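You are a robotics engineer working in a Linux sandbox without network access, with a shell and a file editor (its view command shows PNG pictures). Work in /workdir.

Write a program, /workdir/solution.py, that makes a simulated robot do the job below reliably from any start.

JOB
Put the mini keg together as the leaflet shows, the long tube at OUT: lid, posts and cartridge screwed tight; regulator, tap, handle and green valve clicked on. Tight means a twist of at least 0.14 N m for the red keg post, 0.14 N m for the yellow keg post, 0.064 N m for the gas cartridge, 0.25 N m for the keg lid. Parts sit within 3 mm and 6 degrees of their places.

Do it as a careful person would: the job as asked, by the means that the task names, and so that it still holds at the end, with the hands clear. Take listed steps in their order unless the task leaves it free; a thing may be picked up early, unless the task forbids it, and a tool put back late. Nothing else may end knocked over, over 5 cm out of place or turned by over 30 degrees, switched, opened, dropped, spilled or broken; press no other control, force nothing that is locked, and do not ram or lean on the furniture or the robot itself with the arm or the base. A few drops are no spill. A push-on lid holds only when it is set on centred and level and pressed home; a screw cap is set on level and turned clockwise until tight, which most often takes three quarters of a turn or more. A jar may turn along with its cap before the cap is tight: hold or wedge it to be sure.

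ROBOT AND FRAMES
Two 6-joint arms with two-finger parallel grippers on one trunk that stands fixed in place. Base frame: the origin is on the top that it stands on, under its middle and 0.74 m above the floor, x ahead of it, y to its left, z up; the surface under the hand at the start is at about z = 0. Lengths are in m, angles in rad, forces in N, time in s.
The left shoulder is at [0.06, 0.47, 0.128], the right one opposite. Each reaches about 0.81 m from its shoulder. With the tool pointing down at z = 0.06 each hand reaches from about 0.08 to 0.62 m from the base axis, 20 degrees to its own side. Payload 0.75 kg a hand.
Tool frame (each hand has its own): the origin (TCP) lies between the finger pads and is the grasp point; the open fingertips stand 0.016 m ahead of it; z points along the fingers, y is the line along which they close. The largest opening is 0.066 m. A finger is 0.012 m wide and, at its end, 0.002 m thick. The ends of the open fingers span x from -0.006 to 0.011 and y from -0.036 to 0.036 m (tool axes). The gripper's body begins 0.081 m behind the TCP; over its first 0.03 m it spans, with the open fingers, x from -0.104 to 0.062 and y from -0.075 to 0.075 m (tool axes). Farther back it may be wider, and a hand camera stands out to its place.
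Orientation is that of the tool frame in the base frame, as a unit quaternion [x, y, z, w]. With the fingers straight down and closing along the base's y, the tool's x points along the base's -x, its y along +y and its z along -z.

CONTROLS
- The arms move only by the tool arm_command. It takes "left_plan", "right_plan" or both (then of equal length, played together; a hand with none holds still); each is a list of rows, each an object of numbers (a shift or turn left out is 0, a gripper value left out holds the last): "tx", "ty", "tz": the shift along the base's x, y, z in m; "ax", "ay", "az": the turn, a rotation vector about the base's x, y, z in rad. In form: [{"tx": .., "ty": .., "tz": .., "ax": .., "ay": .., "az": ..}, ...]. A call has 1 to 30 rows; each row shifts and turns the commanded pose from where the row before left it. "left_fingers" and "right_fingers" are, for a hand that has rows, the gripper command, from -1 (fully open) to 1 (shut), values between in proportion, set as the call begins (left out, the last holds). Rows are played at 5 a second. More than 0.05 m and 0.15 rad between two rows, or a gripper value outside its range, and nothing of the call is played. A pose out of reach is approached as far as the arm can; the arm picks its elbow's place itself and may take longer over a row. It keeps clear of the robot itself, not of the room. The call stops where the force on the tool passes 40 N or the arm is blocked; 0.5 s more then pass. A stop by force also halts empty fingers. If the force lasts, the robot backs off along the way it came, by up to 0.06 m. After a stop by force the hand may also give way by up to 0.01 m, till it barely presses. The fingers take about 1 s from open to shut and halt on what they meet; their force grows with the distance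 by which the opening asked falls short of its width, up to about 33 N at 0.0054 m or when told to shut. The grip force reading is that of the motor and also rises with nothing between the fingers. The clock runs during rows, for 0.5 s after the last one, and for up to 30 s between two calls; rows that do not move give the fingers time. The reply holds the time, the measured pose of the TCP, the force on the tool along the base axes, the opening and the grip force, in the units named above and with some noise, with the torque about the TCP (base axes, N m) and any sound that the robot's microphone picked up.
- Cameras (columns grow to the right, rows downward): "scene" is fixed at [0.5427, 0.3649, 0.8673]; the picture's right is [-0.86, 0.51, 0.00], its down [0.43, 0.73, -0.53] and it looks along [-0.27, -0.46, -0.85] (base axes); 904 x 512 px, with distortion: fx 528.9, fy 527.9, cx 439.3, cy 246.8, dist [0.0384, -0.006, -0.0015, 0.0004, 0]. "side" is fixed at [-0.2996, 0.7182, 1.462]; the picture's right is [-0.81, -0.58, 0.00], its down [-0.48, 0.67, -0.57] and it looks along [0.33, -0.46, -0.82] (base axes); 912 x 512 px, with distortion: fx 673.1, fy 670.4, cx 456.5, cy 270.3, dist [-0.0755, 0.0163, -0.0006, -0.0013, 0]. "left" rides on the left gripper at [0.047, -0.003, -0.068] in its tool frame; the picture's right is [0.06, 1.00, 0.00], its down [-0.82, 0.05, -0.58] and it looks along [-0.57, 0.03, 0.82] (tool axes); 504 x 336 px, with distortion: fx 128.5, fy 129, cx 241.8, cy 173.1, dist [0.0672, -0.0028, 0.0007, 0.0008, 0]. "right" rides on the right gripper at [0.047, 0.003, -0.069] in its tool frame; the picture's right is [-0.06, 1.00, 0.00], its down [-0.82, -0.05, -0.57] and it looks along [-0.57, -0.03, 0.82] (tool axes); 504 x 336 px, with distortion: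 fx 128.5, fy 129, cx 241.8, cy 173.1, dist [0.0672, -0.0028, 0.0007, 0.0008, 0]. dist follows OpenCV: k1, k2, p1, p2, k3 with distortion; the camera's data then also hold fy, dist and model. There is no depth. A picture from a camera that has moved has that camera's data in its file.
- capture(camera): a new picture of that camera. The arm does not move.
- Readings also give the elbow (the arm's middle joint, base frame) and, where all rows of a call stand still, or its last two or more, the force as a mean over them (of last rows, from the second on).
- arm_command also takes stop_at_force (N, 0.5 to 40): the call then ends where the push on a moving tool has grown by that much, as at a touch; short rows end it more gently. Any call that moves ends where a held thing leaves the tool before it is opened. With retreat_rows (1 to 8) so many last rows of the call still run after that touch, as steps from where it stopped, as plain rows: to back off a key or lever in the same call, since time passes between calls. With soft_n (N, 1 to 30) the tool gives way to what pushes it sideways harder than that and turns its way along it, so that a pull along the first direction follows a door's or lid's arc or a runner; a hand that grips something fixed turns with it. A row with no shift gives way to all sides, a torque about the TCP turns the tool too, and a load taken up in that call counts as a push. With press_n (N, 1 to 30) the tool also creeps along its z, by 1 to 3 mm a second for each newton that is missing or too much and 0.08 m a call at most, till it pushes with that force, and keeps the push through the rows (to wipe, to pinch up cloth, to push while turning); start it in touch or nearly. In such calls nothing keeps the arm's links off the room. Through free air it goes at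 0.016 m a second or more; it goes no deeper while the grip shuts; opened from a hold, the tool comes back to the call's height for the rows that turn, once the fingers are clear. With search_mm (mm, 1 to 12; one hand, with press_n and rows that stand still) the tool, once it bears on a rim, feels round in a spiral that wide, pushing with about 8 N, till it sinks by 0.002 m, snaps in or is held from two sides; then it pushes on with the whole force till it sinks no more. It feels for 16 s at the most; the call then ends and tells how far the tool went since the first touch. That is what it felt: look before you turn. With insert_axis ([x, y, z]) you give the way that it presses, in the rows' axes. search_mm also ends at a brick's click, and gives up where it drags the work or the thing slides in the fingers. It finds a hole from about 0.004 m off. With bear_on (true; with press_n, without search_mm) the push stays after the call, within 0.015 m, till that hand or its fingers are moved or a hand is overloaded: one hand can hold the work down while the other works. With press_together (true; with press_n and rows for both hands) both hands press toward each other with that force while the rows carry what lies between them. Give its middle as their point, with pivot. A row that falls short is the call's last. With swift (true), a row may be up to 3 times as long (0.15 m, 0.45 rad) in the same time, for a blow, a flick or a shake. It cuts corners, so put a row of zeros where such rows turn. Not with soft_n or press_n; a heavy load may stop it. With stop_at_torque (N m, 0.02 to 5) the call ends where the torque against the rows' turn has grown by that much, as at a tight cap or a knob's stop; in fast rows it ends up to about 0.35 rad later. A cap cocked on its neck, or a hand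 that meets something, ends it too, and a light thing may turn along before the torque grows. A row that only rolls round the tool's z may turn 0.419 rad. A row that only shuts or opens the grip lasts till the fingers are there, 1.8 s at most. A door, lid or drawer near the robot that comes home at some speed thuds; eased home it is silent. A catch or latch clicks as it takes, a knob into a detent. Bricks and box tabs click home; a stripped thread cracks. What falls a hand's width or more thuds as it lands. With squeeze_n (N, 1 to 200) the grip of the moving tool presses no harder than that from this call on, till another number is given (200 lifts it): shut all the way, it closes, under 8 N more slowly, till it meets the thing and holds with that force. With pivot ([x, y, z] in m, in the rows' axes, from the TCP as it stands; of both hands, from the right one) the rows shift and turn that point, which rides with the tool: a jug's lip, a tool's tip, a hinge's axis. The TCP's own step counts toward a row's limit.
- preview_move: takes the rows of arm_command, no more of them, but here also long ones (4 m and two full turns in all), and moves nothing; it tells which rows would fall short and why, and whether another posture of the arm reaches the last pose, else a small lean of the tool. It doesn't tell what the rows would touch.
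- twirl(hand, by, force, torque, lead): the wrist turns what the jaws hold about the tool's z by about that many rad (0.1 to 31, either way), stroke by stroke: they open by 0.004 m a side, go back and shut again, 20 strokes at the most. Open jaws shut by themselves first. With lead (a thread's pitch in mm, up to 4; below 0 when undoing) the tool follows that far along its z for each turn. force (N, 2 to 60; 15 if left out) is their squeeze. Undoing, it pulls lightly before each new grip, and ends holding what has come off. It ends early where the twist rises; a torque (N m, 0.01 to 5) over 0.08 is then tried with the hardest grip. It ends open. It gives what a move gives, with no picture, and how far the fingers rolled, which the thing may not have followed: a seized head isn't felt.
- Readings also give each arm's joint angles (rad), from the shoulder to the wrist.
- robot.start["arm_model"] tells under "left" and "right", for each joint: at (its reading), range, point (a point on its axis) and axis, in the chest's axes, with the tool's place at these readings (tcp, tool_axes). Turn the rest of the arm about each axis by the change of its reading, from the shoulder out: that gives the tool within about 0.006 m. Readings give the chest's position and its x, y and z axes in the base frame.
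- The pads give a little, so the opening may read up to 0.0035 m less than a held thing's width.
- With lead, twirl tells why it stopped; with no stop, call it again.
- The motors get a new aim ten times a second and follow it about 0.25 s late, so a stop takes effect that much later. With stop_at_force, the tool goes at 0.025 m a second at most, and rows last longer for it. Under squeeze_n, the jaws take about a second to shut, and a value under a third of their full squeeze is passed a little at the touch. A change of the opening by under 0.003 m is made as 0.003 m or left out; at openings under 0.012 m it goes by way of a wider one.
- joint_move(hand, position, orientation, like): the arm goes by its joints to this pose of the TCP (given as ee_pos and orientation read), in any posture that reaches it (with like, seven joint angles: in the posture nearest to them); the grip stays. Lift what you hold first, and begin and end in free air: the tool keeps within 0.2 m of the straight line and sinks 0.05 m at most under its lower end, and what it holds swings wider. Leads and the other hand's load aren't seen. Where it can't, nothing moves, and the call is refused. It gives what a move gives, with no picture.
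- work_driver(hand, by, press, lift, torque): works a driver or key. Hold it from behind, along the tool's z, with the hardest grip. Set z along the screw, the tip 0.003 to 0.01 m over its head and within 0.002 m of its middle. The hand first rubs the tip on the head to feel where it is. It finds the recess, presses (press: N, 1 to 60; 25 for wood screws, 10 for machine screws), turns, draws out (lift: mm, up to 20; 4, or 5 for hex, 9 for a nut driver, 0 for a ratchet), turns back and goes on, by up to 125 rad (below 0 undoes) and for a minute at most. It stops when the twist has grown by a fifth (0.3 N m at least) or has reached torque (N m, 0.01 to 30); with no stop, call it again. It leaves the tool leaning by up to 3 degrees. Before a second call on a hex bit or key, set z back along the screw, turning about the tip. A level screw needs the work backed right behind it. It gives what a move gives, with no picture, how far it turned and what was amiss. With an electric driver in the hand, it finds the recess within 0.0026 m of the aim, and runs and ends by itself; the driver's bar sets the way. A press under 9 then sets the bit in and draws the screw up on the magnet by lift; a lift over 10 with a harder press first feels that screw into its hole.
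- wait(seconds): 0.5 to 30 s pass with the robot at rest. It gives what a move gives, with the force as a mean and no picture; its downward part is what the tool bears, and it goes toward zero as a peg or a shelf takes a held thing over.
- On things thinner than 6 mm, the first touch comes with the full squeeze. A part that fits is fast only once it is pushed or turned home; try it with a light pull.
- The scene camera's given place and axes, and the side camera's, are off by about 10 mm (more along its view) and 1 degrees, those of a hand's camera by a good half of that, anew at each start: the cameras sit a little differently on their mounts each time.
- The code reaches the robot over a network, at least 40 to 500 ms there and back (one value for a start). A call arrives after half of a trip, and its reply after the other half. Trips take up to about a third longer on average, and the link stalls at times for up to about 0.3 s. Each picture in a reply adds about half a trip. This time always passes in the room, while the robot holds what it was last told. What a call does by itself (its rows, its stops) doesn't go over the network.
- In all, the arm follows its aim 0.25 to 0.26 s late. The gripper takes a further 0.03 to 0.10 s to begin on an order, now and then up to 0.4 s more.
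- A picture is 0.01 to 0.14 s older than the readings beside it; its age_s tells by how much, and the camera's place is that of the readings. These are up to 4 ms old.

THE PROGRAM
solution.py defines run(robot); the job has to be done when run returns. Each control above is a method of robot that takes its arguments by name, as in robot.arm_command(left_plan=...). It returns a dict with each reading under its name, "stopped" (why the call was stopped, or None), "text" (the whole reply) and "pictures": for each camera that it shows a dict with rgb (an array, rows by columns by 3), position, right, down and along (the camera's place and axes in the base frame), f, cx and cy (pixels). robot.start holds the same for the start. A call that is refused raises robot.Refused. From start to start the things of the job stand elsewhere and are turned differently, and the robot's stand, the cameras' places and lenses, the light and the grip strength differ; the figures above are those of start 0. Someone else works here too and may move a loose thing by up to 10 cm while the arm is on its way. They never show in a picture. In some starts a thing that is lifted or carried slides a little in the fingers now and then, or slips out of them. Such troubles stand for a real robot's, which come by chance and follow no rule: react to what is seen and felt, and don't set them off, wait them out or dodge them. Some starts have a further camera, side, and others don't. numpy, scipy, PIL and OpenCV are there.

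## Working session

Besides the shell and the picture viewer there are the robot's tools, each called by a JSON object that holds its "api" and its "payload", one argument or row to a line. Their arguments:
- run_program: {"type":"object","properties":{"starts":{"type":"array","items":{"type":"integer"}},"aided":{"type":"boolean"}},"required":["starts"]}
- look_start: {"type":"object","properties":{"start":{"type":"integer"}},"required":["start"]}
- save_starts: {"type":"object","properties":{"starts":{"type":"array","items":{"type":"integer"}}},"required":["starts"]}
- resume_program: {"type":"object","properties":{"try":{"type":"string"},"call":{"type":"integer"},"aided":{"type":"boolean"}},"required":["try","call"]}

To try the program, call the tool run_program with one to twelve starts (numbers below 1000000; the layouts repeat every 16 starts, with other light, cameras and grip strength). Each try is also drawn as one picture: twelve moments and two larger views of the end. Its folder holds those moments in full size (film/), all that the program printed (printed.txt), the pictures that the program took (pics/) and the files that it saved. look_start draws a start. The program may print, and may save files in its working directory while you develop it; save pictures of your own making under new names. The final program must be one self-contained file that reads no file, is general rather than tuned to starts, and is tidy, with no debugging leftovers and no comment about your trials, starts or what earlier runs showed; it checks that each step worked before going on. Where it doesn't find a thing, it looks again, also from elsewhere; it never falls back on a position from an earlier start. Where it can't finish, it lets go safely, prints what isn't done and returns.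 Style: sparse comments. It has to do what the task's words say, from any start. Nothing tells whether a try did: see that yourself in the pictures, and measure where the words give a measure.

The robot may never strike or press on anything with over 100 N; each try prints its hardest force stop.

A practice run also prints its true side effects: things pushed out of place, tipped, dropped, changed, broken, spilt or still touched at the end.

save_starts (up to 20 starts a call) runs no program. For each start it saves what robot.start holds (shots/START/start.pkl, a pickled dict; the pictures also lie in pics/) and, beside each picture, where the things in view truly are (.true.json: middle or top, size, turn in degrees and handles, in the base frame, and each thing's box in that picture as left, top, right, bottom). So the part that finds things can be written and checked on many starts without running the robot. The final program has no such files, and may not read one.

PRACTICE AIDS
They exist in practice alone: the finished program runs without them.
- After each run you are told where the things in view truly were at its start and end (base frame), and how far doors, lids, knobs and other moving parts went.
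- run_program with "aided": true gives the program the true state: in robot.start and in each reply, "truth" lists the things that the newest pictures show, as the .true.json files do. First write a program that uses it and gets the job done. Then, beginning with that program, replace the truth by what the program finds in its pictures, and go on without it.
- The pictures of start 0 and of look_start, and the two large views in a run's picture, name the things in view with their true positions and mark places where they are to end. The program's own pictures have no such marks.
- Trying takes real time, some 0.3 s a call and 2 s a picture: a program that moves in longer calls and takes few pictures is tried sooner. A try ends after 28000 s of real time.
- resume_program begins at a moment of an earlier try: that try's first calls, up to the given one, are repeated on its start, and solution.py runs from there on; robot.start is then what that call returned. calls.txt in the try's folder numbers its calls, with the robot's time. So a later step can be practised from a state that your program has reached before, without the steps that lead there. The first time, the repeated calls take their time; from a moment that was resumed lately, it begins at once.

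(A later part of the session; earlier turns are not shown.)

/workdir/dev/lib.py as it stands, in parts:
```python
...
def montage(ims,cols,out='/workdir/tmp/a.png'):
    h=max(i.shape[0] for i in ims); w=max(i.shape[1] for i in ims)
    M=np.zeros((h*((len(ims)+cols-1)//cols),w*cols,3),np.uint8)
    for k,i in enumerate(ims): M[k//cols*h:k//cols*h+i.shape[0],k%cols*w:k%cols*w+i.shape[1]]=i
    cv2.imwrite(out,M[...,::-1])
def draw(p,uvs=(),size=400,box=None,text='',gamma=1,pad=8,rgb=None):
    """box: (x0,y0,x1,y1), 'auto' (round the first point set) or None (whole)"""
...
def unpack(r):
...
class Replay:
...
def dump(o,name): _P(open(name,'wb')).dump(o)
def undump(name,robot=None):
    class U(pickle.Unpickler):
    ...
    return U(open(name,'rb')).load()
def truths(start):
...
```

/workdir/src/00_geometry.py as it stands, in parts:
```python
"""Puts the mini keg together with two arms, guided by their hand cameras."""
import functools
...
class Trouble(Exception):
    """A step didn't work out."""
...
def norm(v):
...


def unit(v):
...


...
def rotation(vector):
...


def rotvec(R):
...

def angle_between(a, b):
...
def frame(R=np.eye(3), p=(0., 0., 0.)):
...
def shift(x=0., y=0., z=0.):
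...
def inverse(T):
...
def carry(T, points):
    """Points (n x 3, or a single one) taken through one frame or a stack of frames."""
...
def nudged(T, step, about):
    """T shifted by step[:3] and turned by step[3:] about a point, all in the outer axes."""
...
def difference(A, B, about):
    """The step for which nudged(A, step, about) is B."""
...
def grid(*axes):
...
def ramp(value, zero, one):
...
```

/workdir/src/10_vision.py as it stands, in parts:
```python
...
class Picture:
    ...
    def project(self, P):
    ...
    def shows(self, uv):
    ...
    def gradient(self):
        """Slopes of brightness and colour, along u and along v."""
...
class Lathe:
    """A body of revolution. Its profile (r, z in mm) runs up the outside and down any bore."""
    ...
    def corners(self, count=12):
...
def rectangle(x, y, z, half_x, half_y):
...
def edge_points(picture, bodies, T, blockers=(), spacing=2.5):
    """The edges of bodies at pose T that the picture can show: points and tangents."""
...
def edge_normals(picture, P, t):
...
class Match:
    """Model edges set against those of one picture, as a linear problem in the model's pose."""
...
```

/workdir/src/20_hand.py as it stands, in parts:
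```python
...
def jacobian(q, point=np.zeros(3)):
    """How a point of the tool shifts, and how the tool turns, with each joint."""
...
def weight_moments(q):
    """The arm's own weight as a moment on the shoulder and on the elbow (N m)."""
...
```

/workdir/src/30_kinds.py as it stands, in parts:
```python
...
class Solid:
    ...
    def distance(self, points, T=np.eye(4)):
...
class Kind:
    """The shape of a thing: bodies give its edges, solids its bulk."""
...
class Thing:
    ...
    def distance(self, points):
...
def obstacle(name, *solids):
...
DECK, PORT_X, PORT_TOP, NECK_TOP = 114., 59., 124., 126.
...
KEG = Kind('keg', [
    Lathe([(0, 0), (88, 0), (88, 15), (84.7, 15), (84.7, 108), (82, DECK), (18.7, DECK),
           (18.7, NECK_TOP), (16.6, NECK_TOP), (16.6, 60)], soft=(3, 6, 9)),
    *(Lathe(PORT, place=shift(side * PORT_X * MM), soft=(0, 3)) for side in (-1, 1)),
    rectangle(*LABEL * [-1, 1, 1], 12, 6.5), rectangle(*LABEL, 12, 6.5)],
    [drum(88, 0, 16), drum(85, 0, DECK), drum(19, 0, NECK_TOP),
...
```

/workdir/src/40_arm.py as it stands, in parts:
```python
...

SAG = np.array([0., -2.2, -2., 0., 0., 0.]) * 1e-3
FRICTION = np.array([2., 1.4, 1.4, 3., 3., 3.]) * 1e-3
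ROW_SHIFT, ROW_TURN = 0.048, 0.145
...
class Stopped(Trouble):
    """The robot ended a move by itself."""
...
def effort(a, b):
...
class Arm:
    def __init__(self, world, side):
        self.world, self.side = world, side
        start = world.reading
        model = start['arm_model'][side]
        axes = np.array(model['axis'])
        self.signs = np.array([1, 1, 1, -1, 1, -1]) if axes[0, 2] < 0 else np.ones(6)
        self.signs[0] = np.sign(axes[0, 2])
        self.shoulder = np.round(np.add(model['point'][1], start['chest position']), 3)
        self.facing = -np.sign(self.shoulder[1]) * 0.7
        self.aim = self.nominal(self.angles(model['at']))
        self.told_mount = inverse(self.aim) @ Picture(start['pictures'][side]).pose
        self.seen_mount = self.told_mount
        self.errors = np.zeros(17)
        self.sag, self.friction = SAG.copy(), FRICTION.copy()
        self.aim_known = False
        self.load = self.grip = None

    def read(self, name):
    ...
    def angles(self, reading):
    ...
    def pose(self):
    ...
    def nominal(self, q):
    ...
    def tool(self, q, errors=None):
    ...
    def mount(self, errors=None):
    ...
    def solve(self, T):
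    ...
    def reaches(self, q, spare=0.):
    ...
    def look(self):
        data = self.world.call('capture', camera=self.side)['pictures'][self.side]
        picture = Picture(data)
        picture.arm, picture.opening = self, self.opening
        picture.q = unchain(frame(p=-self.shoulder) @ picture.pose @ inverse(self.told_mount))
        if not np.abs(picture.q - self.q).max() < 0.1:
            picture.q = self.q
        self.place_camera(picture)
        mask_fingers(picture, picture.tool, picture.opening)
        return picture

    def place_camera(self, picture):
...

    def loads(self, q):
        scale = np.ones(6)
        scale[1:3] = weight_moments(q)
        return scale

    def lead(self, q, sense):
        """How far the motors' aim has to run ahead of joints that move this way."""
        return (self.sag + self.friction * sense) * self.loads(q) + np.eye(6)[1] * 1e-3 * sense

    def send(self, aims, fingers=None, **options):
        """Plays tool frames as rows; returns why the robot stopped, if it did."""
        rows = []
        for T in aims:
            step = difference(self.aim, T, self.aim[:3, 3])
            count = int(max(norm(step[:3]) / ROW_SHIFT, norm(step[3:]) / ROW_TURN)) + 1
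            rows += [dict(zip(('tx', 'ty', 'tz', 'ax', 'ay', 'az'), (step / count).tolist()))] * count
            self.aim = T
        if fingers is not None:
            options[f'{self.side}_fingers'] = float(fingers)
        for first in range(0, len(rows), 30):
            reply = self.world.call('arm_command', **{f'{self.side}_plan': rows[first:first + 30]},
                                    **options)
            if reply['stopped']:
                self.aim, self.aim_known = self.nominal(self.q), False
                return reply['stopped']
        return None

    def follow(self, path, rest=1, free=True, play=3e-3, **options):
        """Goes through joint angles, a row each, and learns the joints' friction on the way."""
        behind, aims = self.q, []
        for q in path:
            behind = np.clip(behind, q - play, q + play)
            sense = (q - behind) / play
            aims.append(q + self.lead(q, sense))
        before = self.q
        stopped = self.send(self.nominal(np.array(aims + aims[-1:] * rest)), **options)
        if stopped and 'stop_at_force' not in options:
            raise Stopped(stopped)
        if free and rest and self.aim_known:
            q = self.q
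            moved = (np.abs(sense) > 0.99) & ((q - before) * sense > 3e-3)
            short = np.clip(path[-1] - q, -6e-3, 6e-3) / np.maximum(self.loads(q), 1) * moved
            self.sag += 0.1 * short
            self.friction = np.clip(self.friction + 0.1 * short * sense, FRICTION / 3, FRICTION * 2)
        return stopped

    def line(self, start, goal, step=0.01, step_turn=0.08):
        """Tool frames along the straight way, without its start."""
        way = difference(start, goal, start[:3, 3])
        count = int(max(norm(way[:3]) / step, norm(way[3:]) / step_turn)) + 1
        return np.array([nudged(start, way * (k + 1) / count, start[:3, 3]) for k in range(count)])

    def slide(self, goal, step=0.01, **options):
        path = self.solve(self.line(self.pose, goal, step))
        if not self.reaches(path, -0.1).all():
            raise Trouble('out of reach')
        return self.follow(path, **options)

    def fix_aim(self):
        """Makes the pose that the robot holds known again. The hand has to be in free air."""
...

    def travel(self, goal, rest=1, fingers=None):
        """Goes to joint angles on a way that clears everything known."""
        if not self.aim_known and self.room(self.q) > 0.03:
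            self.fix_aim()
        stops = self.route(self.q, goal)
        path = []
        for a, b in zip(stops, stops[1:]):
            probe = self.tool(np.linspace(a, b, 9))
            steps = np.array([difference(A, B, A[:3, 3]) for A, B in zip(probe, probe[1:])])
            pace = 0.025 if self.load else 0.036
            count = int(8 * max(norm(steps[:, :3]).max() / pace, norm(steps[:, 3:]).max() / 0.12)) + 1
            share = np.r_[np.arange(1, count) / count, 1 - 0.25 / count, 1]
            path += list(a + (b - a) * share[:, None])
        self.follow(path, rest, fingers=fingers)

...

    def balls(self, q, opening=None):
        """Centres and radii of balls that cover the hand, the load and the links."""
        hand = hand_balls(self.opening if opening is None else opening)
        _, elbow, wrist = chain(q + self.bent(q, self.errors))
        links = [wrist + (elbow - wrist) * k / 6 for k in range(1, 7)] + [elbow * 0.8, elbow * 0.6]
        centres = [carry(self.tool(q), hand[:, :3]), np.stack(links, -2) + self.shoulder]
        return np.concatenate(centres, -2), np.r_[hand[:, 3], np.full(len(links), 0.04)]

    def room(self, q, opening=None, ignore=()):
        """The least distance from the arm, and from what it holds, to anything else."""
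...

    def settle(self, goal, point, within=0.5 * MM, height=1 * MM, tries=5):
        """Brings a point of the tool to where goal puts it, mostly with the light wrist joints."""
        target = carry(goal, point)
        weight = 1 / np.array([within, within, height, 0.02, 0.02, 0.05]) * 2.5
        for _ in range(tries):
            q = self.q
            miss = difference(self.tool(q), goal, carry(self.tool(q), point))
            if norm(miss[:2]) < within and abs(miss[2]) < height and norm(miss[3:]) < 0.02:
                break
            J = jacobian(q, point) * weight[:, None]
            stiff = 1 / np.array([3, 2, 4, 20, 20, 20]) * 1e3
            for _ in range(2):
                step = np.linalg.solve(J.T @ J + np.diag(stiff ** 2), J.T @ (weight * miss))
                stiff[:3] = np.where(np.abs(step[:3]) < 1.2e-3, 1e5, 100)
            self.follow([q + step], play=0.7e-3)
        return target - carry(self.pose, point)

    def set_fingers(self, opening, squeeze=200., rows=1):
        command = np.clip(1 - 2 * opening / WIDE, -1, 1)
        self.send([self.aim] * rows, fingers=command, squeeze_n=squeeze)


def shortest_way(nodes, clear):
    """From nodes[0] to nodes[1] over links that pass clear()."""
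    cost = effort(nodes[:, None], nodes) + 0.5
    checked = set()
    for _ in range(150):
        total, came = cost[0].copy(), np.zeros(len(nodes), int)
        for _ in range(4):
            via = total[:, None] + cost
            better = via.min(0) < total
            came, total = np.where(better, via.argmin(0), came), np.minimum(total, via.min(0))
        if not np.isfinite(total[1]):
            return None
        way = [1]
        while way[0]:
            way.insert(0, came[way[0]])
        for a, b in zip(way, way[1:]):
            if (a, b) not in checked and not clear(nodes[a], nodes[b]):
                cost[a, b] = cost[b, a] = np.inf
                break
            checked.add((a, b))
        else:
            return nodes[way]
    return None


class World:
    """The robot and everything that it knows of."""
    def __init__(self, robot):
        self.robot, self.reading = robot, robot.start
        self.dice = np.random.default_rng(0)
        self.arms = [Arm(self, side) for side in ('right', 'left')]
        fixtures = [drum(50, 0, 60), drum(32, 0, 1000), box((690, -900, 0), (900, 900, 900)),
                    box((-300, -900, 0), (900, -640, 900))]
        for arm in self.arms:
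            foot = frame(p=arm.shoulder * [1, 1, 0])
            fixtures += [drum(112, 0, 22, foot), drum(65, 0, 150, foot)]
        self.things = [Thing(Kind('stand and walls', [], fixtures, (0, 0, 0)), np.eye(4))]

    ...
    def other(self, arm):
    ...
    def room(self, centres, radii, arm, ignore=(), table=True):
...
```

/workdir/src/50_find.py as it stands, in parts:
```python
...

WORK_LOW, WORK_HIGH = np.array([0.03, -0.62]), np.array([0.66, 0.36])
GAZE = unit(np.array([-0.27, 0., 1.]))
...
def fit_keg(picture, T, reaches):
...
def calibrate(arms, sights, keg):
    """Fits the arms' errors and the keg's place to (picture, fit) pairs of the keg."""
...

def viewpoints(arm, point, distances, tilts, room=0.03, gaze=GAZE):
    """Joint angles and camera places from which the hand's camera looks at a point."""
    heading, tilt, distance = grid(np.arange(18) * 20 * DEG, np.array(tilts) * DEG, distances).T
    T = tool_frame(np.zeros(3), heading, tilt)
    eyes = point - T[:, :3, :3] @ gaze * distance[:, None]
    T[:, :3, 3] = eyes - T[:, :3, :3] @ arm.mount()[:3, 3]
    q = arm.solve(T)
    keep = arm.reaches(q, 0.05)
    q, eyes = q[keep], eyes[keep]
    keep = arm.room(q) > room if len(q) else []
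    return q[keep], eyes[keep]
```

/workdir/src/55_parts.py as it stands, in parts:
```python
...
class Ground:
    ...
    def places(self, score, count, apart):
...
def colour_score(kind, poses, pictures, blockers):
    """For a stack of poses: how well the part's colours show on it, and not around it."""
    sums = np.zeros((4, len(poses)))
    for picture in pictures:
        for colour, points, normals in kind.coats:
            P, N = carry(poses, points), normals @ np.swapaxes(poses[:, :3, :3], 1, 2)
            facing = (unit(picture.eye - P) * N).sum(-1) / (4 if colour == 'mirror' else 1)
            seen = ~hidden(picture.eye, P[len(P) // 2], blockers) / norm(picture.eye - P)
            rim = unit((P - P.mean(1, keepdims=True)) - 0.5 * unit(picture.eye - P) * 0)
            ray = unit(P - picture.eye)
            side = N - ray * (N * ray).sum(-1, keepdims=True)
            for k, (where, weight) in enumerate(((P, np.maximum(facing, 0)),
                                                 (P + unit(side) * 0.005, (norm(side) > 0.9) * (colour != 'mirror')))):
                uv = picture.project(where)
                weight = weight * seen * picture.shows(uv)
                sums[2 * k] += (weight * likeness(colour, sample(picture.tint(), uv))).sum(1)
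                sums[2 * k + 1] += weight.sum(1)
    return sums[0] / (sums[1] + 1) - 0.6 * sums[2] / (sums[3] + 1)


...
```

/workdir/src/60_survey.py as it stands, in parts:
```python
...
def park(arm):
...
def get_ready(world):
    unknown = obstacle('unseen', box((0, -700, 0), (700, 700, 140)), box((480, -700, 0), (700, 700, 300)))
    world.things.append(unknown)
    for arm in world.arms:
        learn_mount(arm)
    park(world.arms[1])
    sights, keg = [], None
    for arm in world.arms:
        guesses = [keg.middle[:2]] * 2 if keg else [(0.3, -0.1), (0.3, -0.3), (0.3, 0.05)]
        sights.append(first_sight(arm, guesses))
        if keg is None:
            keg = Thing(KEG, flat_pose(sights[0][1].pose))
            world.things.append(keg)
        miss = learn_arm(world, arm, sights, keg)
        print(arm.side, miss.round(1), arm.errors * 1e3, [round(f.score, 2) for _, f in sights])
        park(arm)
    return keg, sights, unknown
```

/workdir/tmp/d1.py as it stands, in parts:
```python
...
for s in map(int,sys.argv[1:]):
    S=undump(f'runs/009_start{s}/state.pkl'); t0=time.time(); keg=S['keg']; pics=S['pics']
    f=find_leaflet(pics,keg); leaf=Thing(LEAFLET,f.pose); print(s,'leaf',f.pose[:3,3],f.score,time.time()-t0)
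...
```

```bash
cd /workdir; cat > tmp/f3.py <<'E'
import sys; sys.path.insert(0,'/workdir/dev')
from lib import *
import collections
def quat(qq): qq=np.array(qq); return rotation(unit(qq[:3])*2*np.arctan2(norm(qq[:3]),qq[3]))
extra=collections.Counter()
for s in (1,4,7,11):
    R=Replay(f'runs/009_start{s}'); w=World(R); A={a.side:a for a in w.arms}; D={'left':[],'right':[]}
    for n,(name,k,r) in enumerate(R.T[1:]):
        if 'clock' in r:
            w.reading=r
            for l in r['text'].split('\n'):
                if not l.startswith(('clock','left_','right_','chest')) and 'allow a turn' not in l: print(s,n,l[:300])
        if name=='capture':
            a=A[k['camera']]; p=Picture(unpack(r)['pictures'][a.side])
            T1=frame(quat(a.read('orientation')),a.read('ee_pos')); T2=a.nominal(a.angles(a.read('joint angles')))
            D[a.side].append(np.r_[difference(a.told_mount,inverse(T1)@p.pose,np.zeros(3)),difference(a.told_mount,inverse(T2)@p.pose,np.zeros(3)),difference(T1,T2,T1[:3,3])]*1e3)
    for side,v in D.items():
        m=np.mean(v,0); print(s,side,m.round(1),'\n       ',np.std(v,0).round(1)); M=nudged(A[side].told_mount,m[:6]*1e-3,np.zeros(3)); print('   ',M[:3,3]*1e3,rotvec(M[:3,:3]))
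print({k:v for k,v in R.start['pictures']['left'].items() if k!='rgb'}); print(R.start['arm_model']['left'])
E
python3 tmp/f3.py | cut -c1-900
```

```text
1 left [-0.4 -0.6 -0.4  0.7  0.2  0.4 -0.4 -0.6 -0.3  0.5 -0.8 -0.2  0.1  0.   0.   0.2 -0.1 -0.4] 
        [0.4 0.5 0.2 1.1 1.4 0.7 0.5 0.6 0.4 1.2 1.5 1.  0.2 0.2 0.4 1.5 1.3 1.1]
    [ 47.1282  -2.7659 -69.0162] [-0.4896 -0.4611  1.4591]
1 right [-1.  -0.1 -0.2  0.  -0.4 -0.7 -1.1 -0.  -0.2  0.  -0.9  0.2  0.1 -0.   0.  -0.2 -0.2  0.8] 
        [0.9 0.7 0.4 1.  1.4 0.8 1.  0.7 0.5 1.1 1.3 1.1 0.2 0.2 0.3 1.4 1.1 0.9]
    [ 47.1992   2.9566 -67.8731] [-0.469  -0.4977  1.5744]
4 left [ 0.3 -0.9 -0.1  1.   0.2  0.9  0.3 -1.  -0.1  0.9 -0.6 -0.3 -0.1 -0.  -0.  -0.2 -0.1 -1.2] 
        [0.5 0.8 0.3 0.9 1.  0.7 0.6 0.9 0.4 1.  1.  0.9 0.3 0.2 0.4 1.3 1.2 1. ]
    [ 47.0255  -2.7376 -69.1429] [-0.4898 -0.4617  1.4597]
4 right [-1.1 -0.8 -0.2  0.9 -0.2 -0.5 -1.2 -0.9 -0.2  1.  -0.8  0.4 -0.   0.   0.  -0.  -0.3  0.7] 
        [0.9 1.  0.4 1.1 1.1 0.8 1.  1.  0.4 1.  1.  1.  0.3 0.3 0.3 1.1 1.4 1.1]
    [ 47.0098   2.9602 -67.3382] [-0.4693 -0.4981  1.5746]
7 left [-0.6 -0.2 -0.  -0.8 -0.   0.6 -0.7 -0.2  0.  -0.6 -1.  -0.1 -0.  -0.   0.  -0.3 -0.1 -0.6] 
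        [0.5 0.5 0.4 1.1 1.3 0.8 0.6 0.5 0.4 0.9 1.1 1.  0.4 0.2 0.3 1.2 1.3 1.1]
    [ 46.9947  -2.91   -68.8169] [-0.4901 -0.4612  1.4592]
7 right [-0.6  0.6 -0.5 -0.5 -0.1 -0.4 -0.6  0.6 -0.5 -0.8 -0.7  0.2  0.  -0.1  0.  -0.2 -0.1  0.4] 
        [0.9 0.6 0.3 1.2 1.  1.1 0.9 0.6 0.4 1.  1.2 1.1 0.2 0.2 0.3 1.3 1.  1.3]
    [ 47.1331   2.9442 -67.9391] [-0.4689 -0.4979  1.5743]
11 left [ 0.3  0.9  0.4  0.8  1.   1.   0.2  1.   0.3  0.4  0.   0.2 -0.1 -0.  -0.   0.3 -0.2 -0.8] 
        [0.7 0.7 0.3 1.3 0.8 0.8 0.7 0.7 0.4 1.4 0.8 1.1 0.3 0.3 0.3 1.4 1.1 1.4]
    [ 47.0306  -2.6928 -68.6171] [-0.4898 -0.4612  1.4582]
11 right [ 1.4  0.2 -0.   0.   0.8 -0.6  1.3  0.2 -0.  -0.1 -0.1  0.2 -0.  -0.  -0.  -0.1 -0.1  0.7] 
        [0.8 0.8 0.3 1.2 0.9 0.8 0.8 0.8 0.3 1.  0.8 1.  0.2 0.2 0.3 1.1 1.2 1.4]
    [ 47.2244   2.6699 -67.5405] [-0.4693 -0.4975  1.5733]
{'position': array([0.2949, 0.0847, 0.3121]), 'right': array([-0.0546,  0.9984,  0.0114]), 'down': array([0.823 , 0.0386, 0.5668]), 'along': array([ 0.5655,  0.0403, -0.8237]), 'f': 128.5, 'cx': 241.8, 'cy': 173.1, 'fy': 129.0, 'dist': array([ 0.0672, -0.0028,  0.0007,  0.0008,  0.    ]), 'model': 'radial', 'age_s': 0.052}
{'at': [0.93445, 0.45396, 0.0, 0.87842, 0.00297, 1.82422, 0.92764], 'range': [[-3.05433, 3.05433], [-1.81514, 1.22173], [0.0, 0.0], [0.03491, 3.10669], [-3.05433, 3.05433], [-1.8326, 2.19911], [-3.05433, 3.05433]], 'point': [[0.06, 0.47, -0.048], [0.06, 0.47, 0.0], [0.06, 0.47, 0.0], [0.17, 0.3211, 0.2435], [0.2855, 0.1648, 0.2907], [0.3432, 0.0867, 0.3144], [0.3421, 0.0878, 0.2096]], 'axis': [[0.0, 0.0, -1.0], [0.8043, 0.5943, 0.0], [0.0, 0.0, 0.0], [0.8043, 0.5943, 0.0], [-0.5775, 0.7815, -0.2361], [0.8047, 0.5937, -0.0028], [0.0112, -0.0104, 0.9999]], 'slides': [False, False, False, False, False, False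, False], 'tcp': [0.3411, 0.0888, 0.1146], 'tool_axes': [[-0.9999, 0.0066, 0.0105], [0.0067, 0.9999, 0.0104], [-0.0104, 0.0104, -0.9999]]}
```

```bash
cd /workdir; cat > tmp/f4.py <<'E'
import sys; sys.path.insert(0,'/workdir/dev')
from lib import *
def quat(qq): qq=np.array(qq); return rotation(unit(qq[:3])*2*np.arctan2(norm(qq[:3]),qq[3]))
for s in (1,4,7,11):
    R=Replay(f'runs/009_start{s}'); w=World(R); A={a.side:a for a in w.arms}; D={'left':[],'right':[]}
    for n,(name,k,r) in enumerate(R.T[1:]):
        if 'clock' in r: w.reading=r
        if name=='capture':
            a=A[k['camera']]; p=Picture(unpack(r)['pictures'][a.side])
            T1=frame(quat(a.read('orientation')),a.read('ee_pos')); D[a.side].append((T1,p.pose,a.q))
    for side,v in D.items():
        T,P,q=map(np.array,zip(*v))
        Rm=A[side].told_mount[:3,:3]; 
        Rt=P[:,:3,:3]@Rm.T
        Xm=np.concatenate([Rt,np.tile(np.eye(3),(len(T),1,1))],2).reshape(-1,6); y=(P[:,:3,3]-T[:,:3,3]).ravel()
        c=np.linalg.lstsq(Xm,y,rcond=None)[0]; print(s,side,c*1e3,((y-Xm@c).reshape(-1,3).std(0)*1e3).round(2),end=' ')
        y=np.array([rotvec(a@b[:3,:3].T) for a,b in zip(Rt,T)]).ravel(); c=np.linalg.lstsq(Xm,y,rcond=None)[0]; print((c*1e3).round(1),((y-Xm@c).reshape(-1,3).std(0)*1e3).round(2))
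R=Replay(f'runs/009_start4')
for n in (105,106,107,108,109,110,111): 
    name,k,r=R.T[n]; print(n,name,len(k.get('right_plan',[])),r.get('clock'),r.get('right_joint angles'))
E
python3 tmp/f4.py | cut -c1-900
```

```text
1 left [ 47.0261  -2.8605 -68.5179  -0.3824   0.7204   0.2208] [0.14 0.14 0.17] [ 0.7 -0.1  1.7 -0.   1.7  1. ] [0.82 0.62 0.77]
1 right [ 47.0408   2.8136 -68.5222  -0.9666   0.1935  -0.8685] [0.17 0.15 0.16] [ 0.2 -0.4 -0.6  0.4  1.3  0.3] [0.87 0.7  0.76]
4 left [ 47.0324  -2.8343 -68.4094   0.2688   1.0819   0.4587] [0.15 0.14 0.14] [1.  0.2 1.  0.5 0.5 0. ] [0.79 0.73 0.71]
4 right [ 47.1264   2.8086 -68.3998  -0.8757   1.0288  -1.1033] [0.19 0.12 0.16] [ 0.9 -0.  -0.9  1.   0.5 -0.2] [0.72 0.77 0.8 ]
7 left [ 47.0545  -2.8351 -68.4336  -0.7456   0.2444   0.2661] [0.17 0.21 0.27] [-0.8  0.1  1.5 -0.8  1.2  0.5] [0.79 0.84 0.8 ]
7 right [ 46.9989   2.9022 -68.4162  -0.7668  -0.538   -0.6949] [0.2  0.13 0.17] [-0.4 -0.2 -0.7 -0.4  1.1 -0.2] [0.78 0.82 1.04]
11 left [ 47.0781  -2.9157 -68.4241   0.1474  -0.893    0.3468] [0.17 0.16 0.17] [ 0.7  0.9  1.9  0.7 -0.1  1. ] [1.   0.81 0.73]
11 right [ 47.1173   2.8655 -68.5045   0.9879  -0.3957  -1.117 ] [0.18 0.15 0.18] [0.3 0.9 0.9 0.3 0.1 1.7] [0.66 0.82 1.03]
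105 capture 0 None None
106 arm_command 15 245.1 [0.361, -0.511, 0.0, 2.611, 0.274, 1.089, -1.934]
107 capture 0 None None
108 arm_command 20 249.9 [0.796, 0.225, 0.0, 1.787, -0.377, 0.654, -2.524]
109 capture 0 None None
110 arm_command 30 256.8 [0.639, 0.077, 0.0, 1.962, 0.07, 0.565, -0.178]
111 arm_command 4 258.2 [0.642, 0.15, 0.0, 1.946, 0.072, 0.506, -0.178]
```

```bash
cd /workdir; python3 - <<'E'
s=open('src/40_arm.py').read()
s=s.replace("FRICTION = np.array([2., 1.4, 1.4, 3., 3., 3.]) * 1e-3","FRICTION = np.array([2.5, 1.3, 1.4, 3.3, 2.8, 2.8]) * 1e-3")
s=s.replace('''        self.sag, self.friction = SAG.copy(), FRICTION.copy()
''','''        self.trim = np.zeros((2, 6))
''')
a=s.index("        picture.arm, picture.opening"); b=s.index("        self.place_camera(picture)")
s=s[:a]+"        picture.arm, picture.q, picture.opening = self, self.q, self.opening\n"+s[b:]
a=s.index("    def loads(self"); b=s.index("    def send(")
s=s[:a]+'''    def lead(self, q, sense):
        """How far the motors' aim has to run ahead of joints that move this way."""
        loads = np.r_[1, weight_moments(q), 1, 1, 1]
        trim = (self.trim[0] * (1 - sense) + self.trim[1] * (1 + sense)) / 2
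        return (SAG + FRICTION * sense) * loads + np.eye(6)[1] * 2e-3 * sense + trim

'''+s[b:]
a=s.index("    def follow(self"); b=s.index("    def line(")
s=s[:a]+'''    def follow(self, path, rest=1, learn=0., play=2e-3, **options):
        """Goes through joint angles, a row each; learn is the share of the final miss to trim."""
        behind, aims = self.q, []
        for q in path:
            behind = np.clip(behind, q - play, q + play)
            sense = (q - behind) / play
            aims.append(q + self.lead(q, sense))
        stopped = self.send(self.nominal(np.array(aims + aims[-1:] * rest)), **options)
        if stopped and 'stop_at_force' not in options:
            raise Stopped(stopped)
        short = np.clip(path[-1] - self.q, -0.012, 0.012)
        self.trim += learn * short * np.array([(sense < -0.9) + 0.5 * (sense > 0.9),
                                               (sense > 0.9) + 0.5 * (sense < -0.9)])
        return stopped

'''+s[b:]
a=s.index("    def travel(self"); b=s.index("    def balls(")
s=s[:a]+'''    def travel(self, goal, rest=1, opening=None):
        """Goes to joint angles on a way that clears everything known, slowly where it is close."""
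        if not self.aim_known and self.room(self.q) > 0.025:
            self.fix_aim()
        stops, path = self.route(self.q, goal, max(opening or 0, self.opening)), []
        for a, b in zip(stops, stops[1:]):
            q = np.linspace(a, b, int(effort(a, b) / 0.1) + 3)
            T = self.tool(q)
            steps = np.array([difference(A, B, A[:3, 3]) for A, B in zip(T, T[1:])])
            pace = np.clip(self.room(q[1:]) + 0.002, 0.01, 0.03 if self.load else 0.044)
            rows = np.r_[0, np.cumsum(np.maximum((norm(steps[:, :3]) + 0.06 * norm(steps[:, 3:])) / pace,
                                                 norm(steps[:, 3:]) / 0.135))]
            times = np.r_[np.linspace(0, rows[-1], int(rows[-1]) + 2)[1:-1], max(rows[-1] - 0.2, 0), rows[-1]]
            path += list(a + (b - a) * np.interp(times, rows, np.linspace(0, 1, len(q)))[:, None])
        self.trim *= 0.5
        self.follow(path, rest, opening=opening)
        if rest and np.abs(self.q - goal).max() > 0.018:
            self.aim_known = False

    def route(self, start, goal, opening):
        """The shortest clear way over raised and random stops, checked lazily."""
        ends, dice = np.array([start, goal]), self.world.dice
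        at_ends = self.room(ends, opening) - 2.5 * MM
        T = self.tool(ends)
        backed = [shift(z=up) @ T @ shift(z=-back) for up in (0, 0.03, 0.08, 0.15) for back in (0, 0.05)]
        nodes = self.solve(np.vstack(backed[1:]))
        for margin, count in ((0.025, 0), (0.025, 40), (0.02, 150), (0.012, 150), (0.005, 300)):

            def spare(q):
                need = np.minimum((at_ends + 1.6 * margin * effort(q[:, None], ends)).min(1), margin)
                return self.room(q, opening) - need

            def clear(a, b):
                return spare(np.linspace(a, b, int(effort(a, b) / 0.05) + 3)).min() >= 0

            if not count and clear(start, goal):
                return ends
            mixed = start + (goal - start) * np.clip(dice.uniform(-0.5, 1.5, (count, 1)), 0, 1)
            noise = (dice.normal(size=(count, 6)) - np.eye(6)[1]) * dice.uniform(0.03, 0.45, (count, 1))
            tried = np.vstack([nodes, mixed + noise])
            tried = tried[self.reaches(tried)]
            stops = shortest_way(np.vstack([ends, tried[spare(tried) > 0]]), clear) if len(tried) else None
            if stops is not None:
                return stops
        raise Trouble('no clear way')

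'''+s[b:]
s=s.replace('''    def send(self, aims, fingers=None, **options):''','''    def send(self, aims, opening=None, **options):''')
s=s.replace('''        if fingers is not None:
            options[f'{self.side}_fingers'] = float(fingers)
''','''        if opening is not None:
            options[f'{self.side}_fingers'] = float(np.clip(1 - 2 * opening / WIDE, -1, 1))
''')
a=s.index("    def settle("); b=s.index("def shortest_way")
s=s[:a]+'''    def settle(self, goal, point, within=0.5 * MM, height=1 * MM, tries=5):
        """Brings a point of the tool to where goal puts it, mostly with the light wrist joints."""
        weight = 2.5 / np.array([within, within, height, 0.02, 0.02, 0.04])
        for left in range(tries, -1, -1):
            q = self.q
            miss = difference(self.tool(q), goal, carry(self.tool(q), point))
            print('     settle', (miss * 1e3).round(1)) if DEBUG > 1 else 0
            if not left or norm(miss[:2]) < within and (np.abs(miss * weight) < 2.5).all():
                return miss
            J = jacobian(q, point) * weight[:, None]
            stiff = 1e3 / np.array([3, 2, 4, 20, 20, 20])
            for _ in range(2):
                step = np.linalg.solve(J.T @ J + np.diag(stiff ** 2), J.T @ (weight * miss))
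                stiff[:3] = np.where(np.abs(step[:3]) < 1.2e-3, 1e5, 100)
            self.follow([q + step], learn=0.6, play=0.5e-3)

    def set_fingers(self, opening, squeeze=200.):
        self.send([self.aim], opening, squeeze_n=squeeze)


'''+s[b:]
s=s.replace('''    def slide(self, goal, step=0.01, **options):
        path = self.solve(self.line(self.pose, goal, step))
        if not self.reaches(path, -0.1).all():
            raise Trouble('out of reach')
        return self.follow(path, **options)
''','''    def slide(self, goal, step=0.008, **options):
        path = self.solve(self.line(self.pose, goal, step))
        if not self.reaches(path, -0.1).all():
            raise Trouble('out of reach')
        return self.follow(np.vstack([path[:-1], (path[-2:].mean(0) + path[-1]) / 2, path[-1]]), **options)
''')
s=s.replace("self.things = [Thing(Kind('stand and walls', [], fixtures, (0, 0, 0)), np.eye(4))]","self.things = [obstacle('stand and walls', *fixtures)]")
s=s.replace("SAG = np.array","DEBUG = 1\nSAG = np.array",1)
open('src/40_arm.py','w').write(s)

s=open('src/55_parts.py').read()
s=s.replace("            rim = unit((P - P.mean(1, keepdims=True)) - 0.5 * unit(picture.eye - P) * 0)\n","")
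open('src/55_parts.py','w').write(s)

s=open('src/60_survey.py').read()
s+='''

def survey(world, keg, arms, low, high, most, enough=2.2, distances=(0.26, 0.3), room=0.03):
    """Pictures of a patch of the table, taken till every spot was seen well from several places."""
    spots = grid(np.arange(low[0], high[0], 0.025), np.arange(low[1], high[1], 0.025), [0.01])
    spots = spots[np.min([t.distance(spots) for t in world.things if t.kind.name != 'unseen'], axis=0) > 0.01]
    targets = grid(*(np.linspace(a, b, int((b - a) / 0.11) + 3)[1:-1] for a, b in zip(low, high)), [0])
    seen, pictures = np.zeros(len(spots)), []
    for arm in arms:
        lens = arm.look()
        q = np.vstack([viewpoints(arm, target, distances, (-20, 0, 20), room, headings=9)[0]
                       for target in targets])
        gains = []
        for lens.pose in arm.tool(q) @ arm.mount():
            way = spots - lens.eye
            behind = KEG_BULK.hit(carry(inverse(keg.pose), lens.eye), unit(way)) < norm(way)
            gains.append((lens.shows(lens.project(spots)) & ~behind) * (0.3 / norm(way)) ** 2
                         * ramp(-unit(way)[:, 2], 0.6, 0.85))
        gains, taken = np.array(gains).reshape(-1, len(spots)), [arm.q + 9]
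        own = norm(spots - arm.shoulder) < norm(spots - world.other(arm).shoulder) + 0.1
        for _ in range(most if len(q) else 0):
            want = np.maximum(enough - seen, 0) * (own | (arm is arms[-1]))
            fresh = ramp(effort(q[:, None], np.array(taken)).min(1), 0, 0.8)
            worth = np.minimum(gains, want) @ want * fresh
            k = np.argmax(worth / (2.5 + effort(q, arm.q)))
            if worth[k] < 6:
                break
            arm.travel(q[k], rest=2)
            pictures.append(arm.look())
            seen += gains[k]
            taken.append(q[k])
        park(arm)
    return pictures
'''
s=s.replace("        print(arm.side, miss.round(1), arm.errors * 1e3, [round(f.score, 2) for _, f in sights])\n","        print(arm.side, 'calib', np.median(miss).round(1), miss.max().round(1), len(miss), min(round(f.score, 2) for _, f in sights))\n")
open('src/60_survey.py','w').write(s)
s=open('src/50_find.py').read()
s=s.replace("room=0.03, gaze=GAZE):","room=0.03, headings=18):").replace("grid(np.arange(18) * 20 * DEG,","grid(np.arange(headings) * 2 * np.pi / headings,").replace("@ gaze *","@ GAZE *")
s=s.replace("WORK_LOW, WORK_HIGH = np.array([0.03, -0.62]), np.array([0.66, 0.36])","WORK_LOW, WORK_HIGH = np.array([0.04, -0.58]), np.array([0.63, 0.335])")
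open('src/50_find.py','w').write(s)
s=open('src/30_kinds.py').read()
s=s.replace("\nLEAN =","KEG_BULK = Lathe([(0, 0), (90, 0), (90, DECK), (0, DECK)])\n\nLEAN =")
open('src/30_kinds.py','w').write(s)
E
cat > tmp/k1.py <<'E'
import sys; sys.path.insert(0,'/workdir/dev')
from lib import *
import lib
# keg shape refinement, with camera poses from readings
data=[]
for s in (1,4,7,11):
    R=Replay(f'runs/009_start{s}'); w=World(R); A={a.side:a for a in w.arms}; Q={}
    for n,(name,k,r) in enumerate(R.T[1:]):
        if 'clock' in r: w.reading=r
        if name=='capture': Q[r['pictures'][k['camera']]['rgb'].tobytes()[:3000]]=A[k['camera']].q
    S=undump(f'runs/009_start{s}/state.pkl')
    for p in [p for p,_ in S['sights']]+S['pics']+S['close']: p.q=Q[cv2.imencode('.png',p.rgb)[1].tobytes()[:3000]]
    dump(S,f'runs/009_start{s}/state.pkl'); data.append(S)
S=data[2]; ims=[]
for S in data[::2]:
  for p,f in S['sights'][2:20:6]:
    ims.append(draw(p,[p.project(edge_points(p,KEG.bodies,f.pose,spacing=4)[0])],560,'auto'))
montage(ims,3)
E
python3 tmp/k1.py
```

```text
(no output)
```

View /workdir/tmp/a.png

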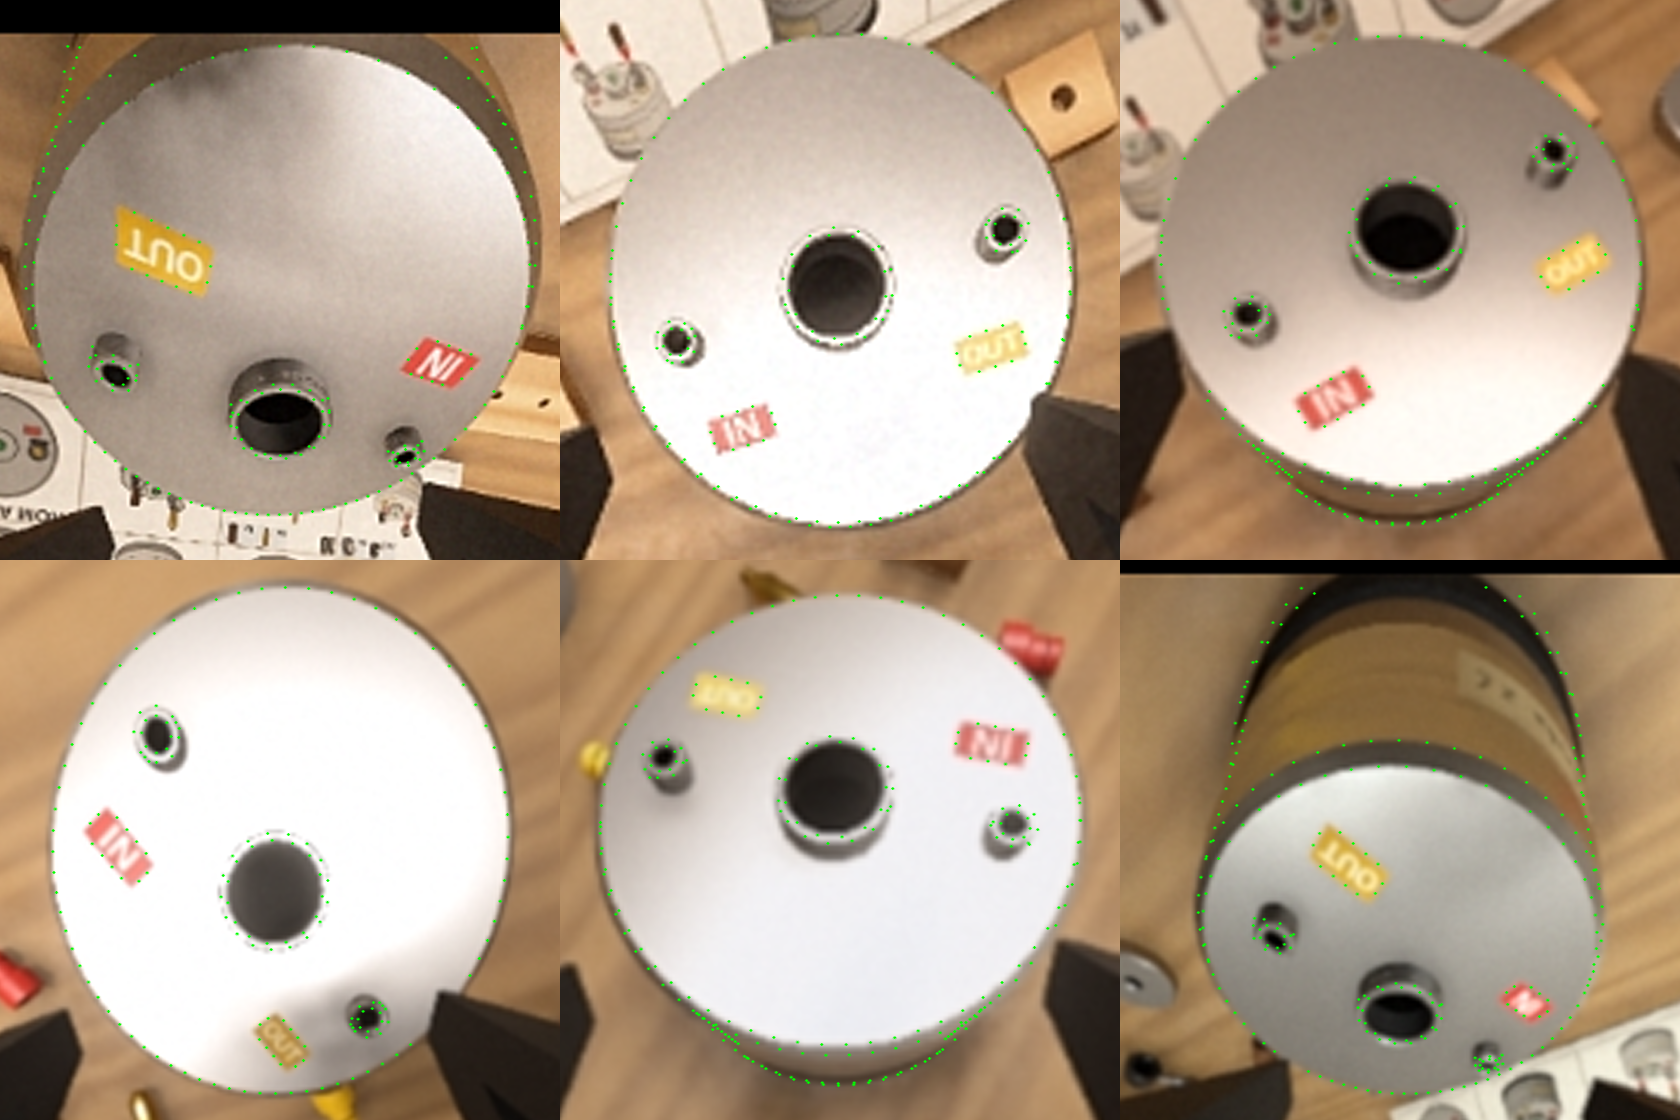

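```bash
cd /workdir; cat > tmp/k2.py <<'E'
import sys; sys.path.insert(0,'/workdir/dev')
from lib import *
import lib
Picture.gradient=functools.lru_cache(100)(Picture.gradient.__wrapped__)
data=[undump(f'runs/009_start{s}/state.pkl') for s in (1,4,7,11)]
par=dict(Rf=88,hf=15,Rw=84.7,hw=108,Rd=82,D=114,Rn=18.7,rn=16.6,N=126,px=59,Rp=7,rp=4.6,P=124,lx=47.6,ly=-34,lw=12,lh=6.5)
def make(p,k=1):
    p={a:b*k for a,b in p.items()}; D=p['D']
    port=[(p['Rp'],D),(p['Rp'],p['P']),(p['rp'],p['P']),(p['rp'],90)]
    return [Lathe([(0,0),(p['Rf'],0),(p['Rf'],p['hf']),(p['Rw'],p['hf']),(p['Rw'],p['hw']),(p['Rd'],D),(p['Rn'],D),(p['Rn'],p['N']),(p['rn'],p['N']),(p['rn'],60)],soft=(3,9)),
      *(Lathe(port,place=shift(s*p['px']*MM),soft=(3,)) for s in(-1,1)),*(rectangle(s*p['lx'],p['ly'],D,p['lw'],p['lh']) for s in(-1,1))]
V=[[p,f.pose] for S in (data[0],data[2],data[3]) for p,f in S['sights']]
V.sort(key=lambda v:-angle_between(v[0].eye-carry(v[1],KEG.middle),UP)); V=V[:20]+V[20::6]
V+=[[p,S['keg'].pose] for S in (data[0],data[3]) for p in S['pics'] if p.shows(p.project(carry(S['keg'].pose,KEG.bodies[0].corners()))).mean()>.75]
print(len(V))
keys=[k for k in par if k not in('Rf','N')]
def resid(B,p,T,reach):
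    P,t=edge_points(p,B,T,spacing=2); return P,t,Match(p,P,t,carry(T,KEG.middle),reach)
for it in range(8):
    B=make(par); H=np.eye(len(keys))*.05; g=np.zeros(len(keys)); sc=[]
    for v in V:
        p=v[0]; f=Fit([p],lambda p,T:edge_points(p,B,T),v[1],KEG.middle,np.repeat([.01,.06],3),(3,2) if it<4 else (1.5,),slack=(0,0)); v[1]=T=f.pose; sc.append(f.score)
        P,t,m=resid(B,p,T,3 if it<4 else 1.5); uv,nr=edge_normals(p,P,t); cols=[]
        for k in keys:
            P2,t2=edge_points(p,make({**par,k:par[k]+.03}),T,spacing=2)
            d=norm(P[:,None]-P2); j=d.argmin(1); ok=d.min(1)<.1*MM
            cols.append(((p.project(P2[j])-uv)*nr).sum(1)/.03*ok)
        A=np.array(cols).T; w=m.trust/(1+(m.offset/(1 if it<4 else .5))**2); J=m.J
        Hp=np.linalg.inv(J.T@(J*w[:,None])+np.eye(6)); C=A.T@(J*w[:,None])
        H+=A.T@(A*w[:,None])-C@Hp@C.T; g+=A.T@(w*m.offset)-C@Hp@(J.T@(w*m.offset))
    for k,d in zip(keys,np.linalg.solve(H,g)): par[k]+=float(np.clip(1.3*d,-2,2))
    print(round(np.mean(sc),3),{k:round(v,1) for k,v in par.items()})
B=make(par); montage([draw(p,[p.project(edge_points(p,B,T,spacing=4)[0])],500,'auto') for p,T in V[:12:4]+V[-3:]],3)
for k in (.98,.99,1,1.01):
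    KEG.bodies=make(par,k); out=[]
    for S,s in zip(data,(1,4,7,11)):
        sights=[(p,fit_keg(p,f.pose,(3,2,1.5))) for p,f in S['sights']]
        keg=Thing(KEG,S['keg'].pose); old=[a.errors for a in S['w'].arms]
        miss=calibrate(S['w'].arms,sights,keg); t=[t for t in truths(s) if t['name']=='mini keg'][0]
        out.append(f"{np.median(miss):.2f} {((keg.pose[:2,3]-t['centre'][:2])*1e3).round(1)} z{[round(a.errors[10]*1e3,1) for a in S['w'].arms]}")
    print(k,out)
E
time python3 tmp/k2.py | sed 's/np.float64//g'
```

```text
32
0.57 {'Rf': 88, 'hf': 13.0, 'Rw': 85.6, 'hw': 108.7, 'Rd': 82.7, 'D': 114.1, 'Rn': 18.5, 'rn': 16.0, 'N': 126, 'px': 58.9, 'Rp': 6.9, 'rp': 4.5, 'P': 124.0, 'lx': 47.8, 'ly': -34.2, 'lw': 12.3, 'lh': 7.0}
0.608 {'Rf': 88, 'hf': 11.0, 'Rw': 86.2, 'hw': 108.9, 'Rd': 83.1, 'D': 114.0, 'Rn': 18.3, 'rn': 16.0, 'N': 126, 'px': 58.9, 'Rp': 6.8, 'rp': 4.5, 'P': 123.9, 'lx': 48.0, 'ly': -34.3, 'lw': 12.3, 'lh': 7.0}
0.621 {'Rf': 88, 'hf': 9.0, 'Rw': 86.5, 'hw': 108.9, 'Rd': 83.3, 'D': 114.0, 'Rn': 18.2, 'rn': 16.0, 'N': 126, 'px': 58.9, 'Rp': 6.9, 'rp': 4.4, 'P': 123.8, 'lx': 48.1, 'ly': -34.4, 'lw': 12.4, 'lh': 7.0}
0.631 {'Rf': 88, 'hf': 7.0, 'Rw': 86.7, 'hw': 109.0, 'Rd': 83.4, 'D': 113.9, 'Rn': 18.0, 'rn': 16.0, 'N': 126, 'px': 58.9, 'Rp': 6.9, 'rp': 4.4, 'P': 123.8, 'lx': 48.2, 'ly': -34.5, 'lw': 12.4, 'lh': 7.0}
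0.639 {'Rf': 88, 'hf': 5.0, 'Rw': 86.8, 'hw': 109.4, 'Rd': 83.3, 'D': 114.1, 'Rn': 18.2, 'rn': 16.1, 'N': 126, 'px': 58.7, 'Rp': 7.0, 'rp': 4.6, 'P': 123.9, 'lx': 48.1, 'ly': -34.4, 'lw': 12.4, 'lh': 7.0}
0.655 {'Rf': 88, 'hf': 3.2, 'Rw': 86.8, 'hw': 109.7, 'Rd': 83.2, 'D': 114.3, 'Rn': 18.3, 'rn': 16.2, 'N': 126, 'px': 58.6, 'Rp': 7.1, 'rp': 4.7, 'P': 124.1, 'lx': 48.0, 'ly': -34.4, 'lw': 12.4, 'lh': 7.0}
0.664 {'Rf': 88, 'hf': 2.7, 'Rw': 86.8, 'hw': 110.0, 'Rd': 83.1, 'D': 114.4, 'Rn': 18.4, 'rn': 16.4, 'N': 126, 'px': 58.6, 'Rp': 7.1, 'rp': 4.9, 'P': 124.2, 'lx': 48.0, 'ly': -34.3, 'lw': 12.4, 'lh': 7.0}
0.669 {'Rf': 88, 'hf': 2.6, 'Rw': 86.8, 'hw': 110.1, 'Rd': 83.1, 'D': 114.6, 'Rn': 18.4, 'rn': 16.6, 'N': 126, 'px': 58.5, 'Rp': 7.1, 'rp': 5.1, 'P': 124.2, 'lx': 48.0, 'ly': -34.3, 'lw': 12.4, 'lh': 7.0}
0.98 ['1.80 [-1.1  1.7] z[(-3.8), (-3.5)]', '2.16 [-5.2 -0.1] z[(-2.7), (-3.5)]', '2.94 [0.1 2.3] z[(-2.9), (-3.8)]', '2.80 [0.8 1.8] z[(-2.5), (-3.3)]']
0.99 ['1.41 [0.9 1.1] z[(-1.0), (-2.0)]', '2.05 [-4.1 -0.2] z[(-0.8), (-1.3)]', '2.14 [0.2 1.5] z[(-1.7), (-0.5)]', '1.85 [1.5 1.7] z[(-0.2), (-0.6)]']
1 ['1.69 [2.8 0.6] z[(1.2), (-0.4)]', '2.29 [-3.3 -0.3] z[(1.1), (0.8)]', '2.44 [0.8 1.2] z[(0.5), (2.1)]', '2.27 [1.9 1.7] z[(2.1), (1.6)]']
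1.01 ['2.08 [4.2 0.1] z[(3.3), (1.0)]', '3.09 [-2.2 -0.4] z[(2.9), (2.9)]', '3.36 [1.6 0.7] z[(2.7), (4.7)]', '3.18 [2.6 1.8] z[(3.9), (3.5)]']
real	0m38.809s
user	0m38.259s
sys	0m0.528s
```

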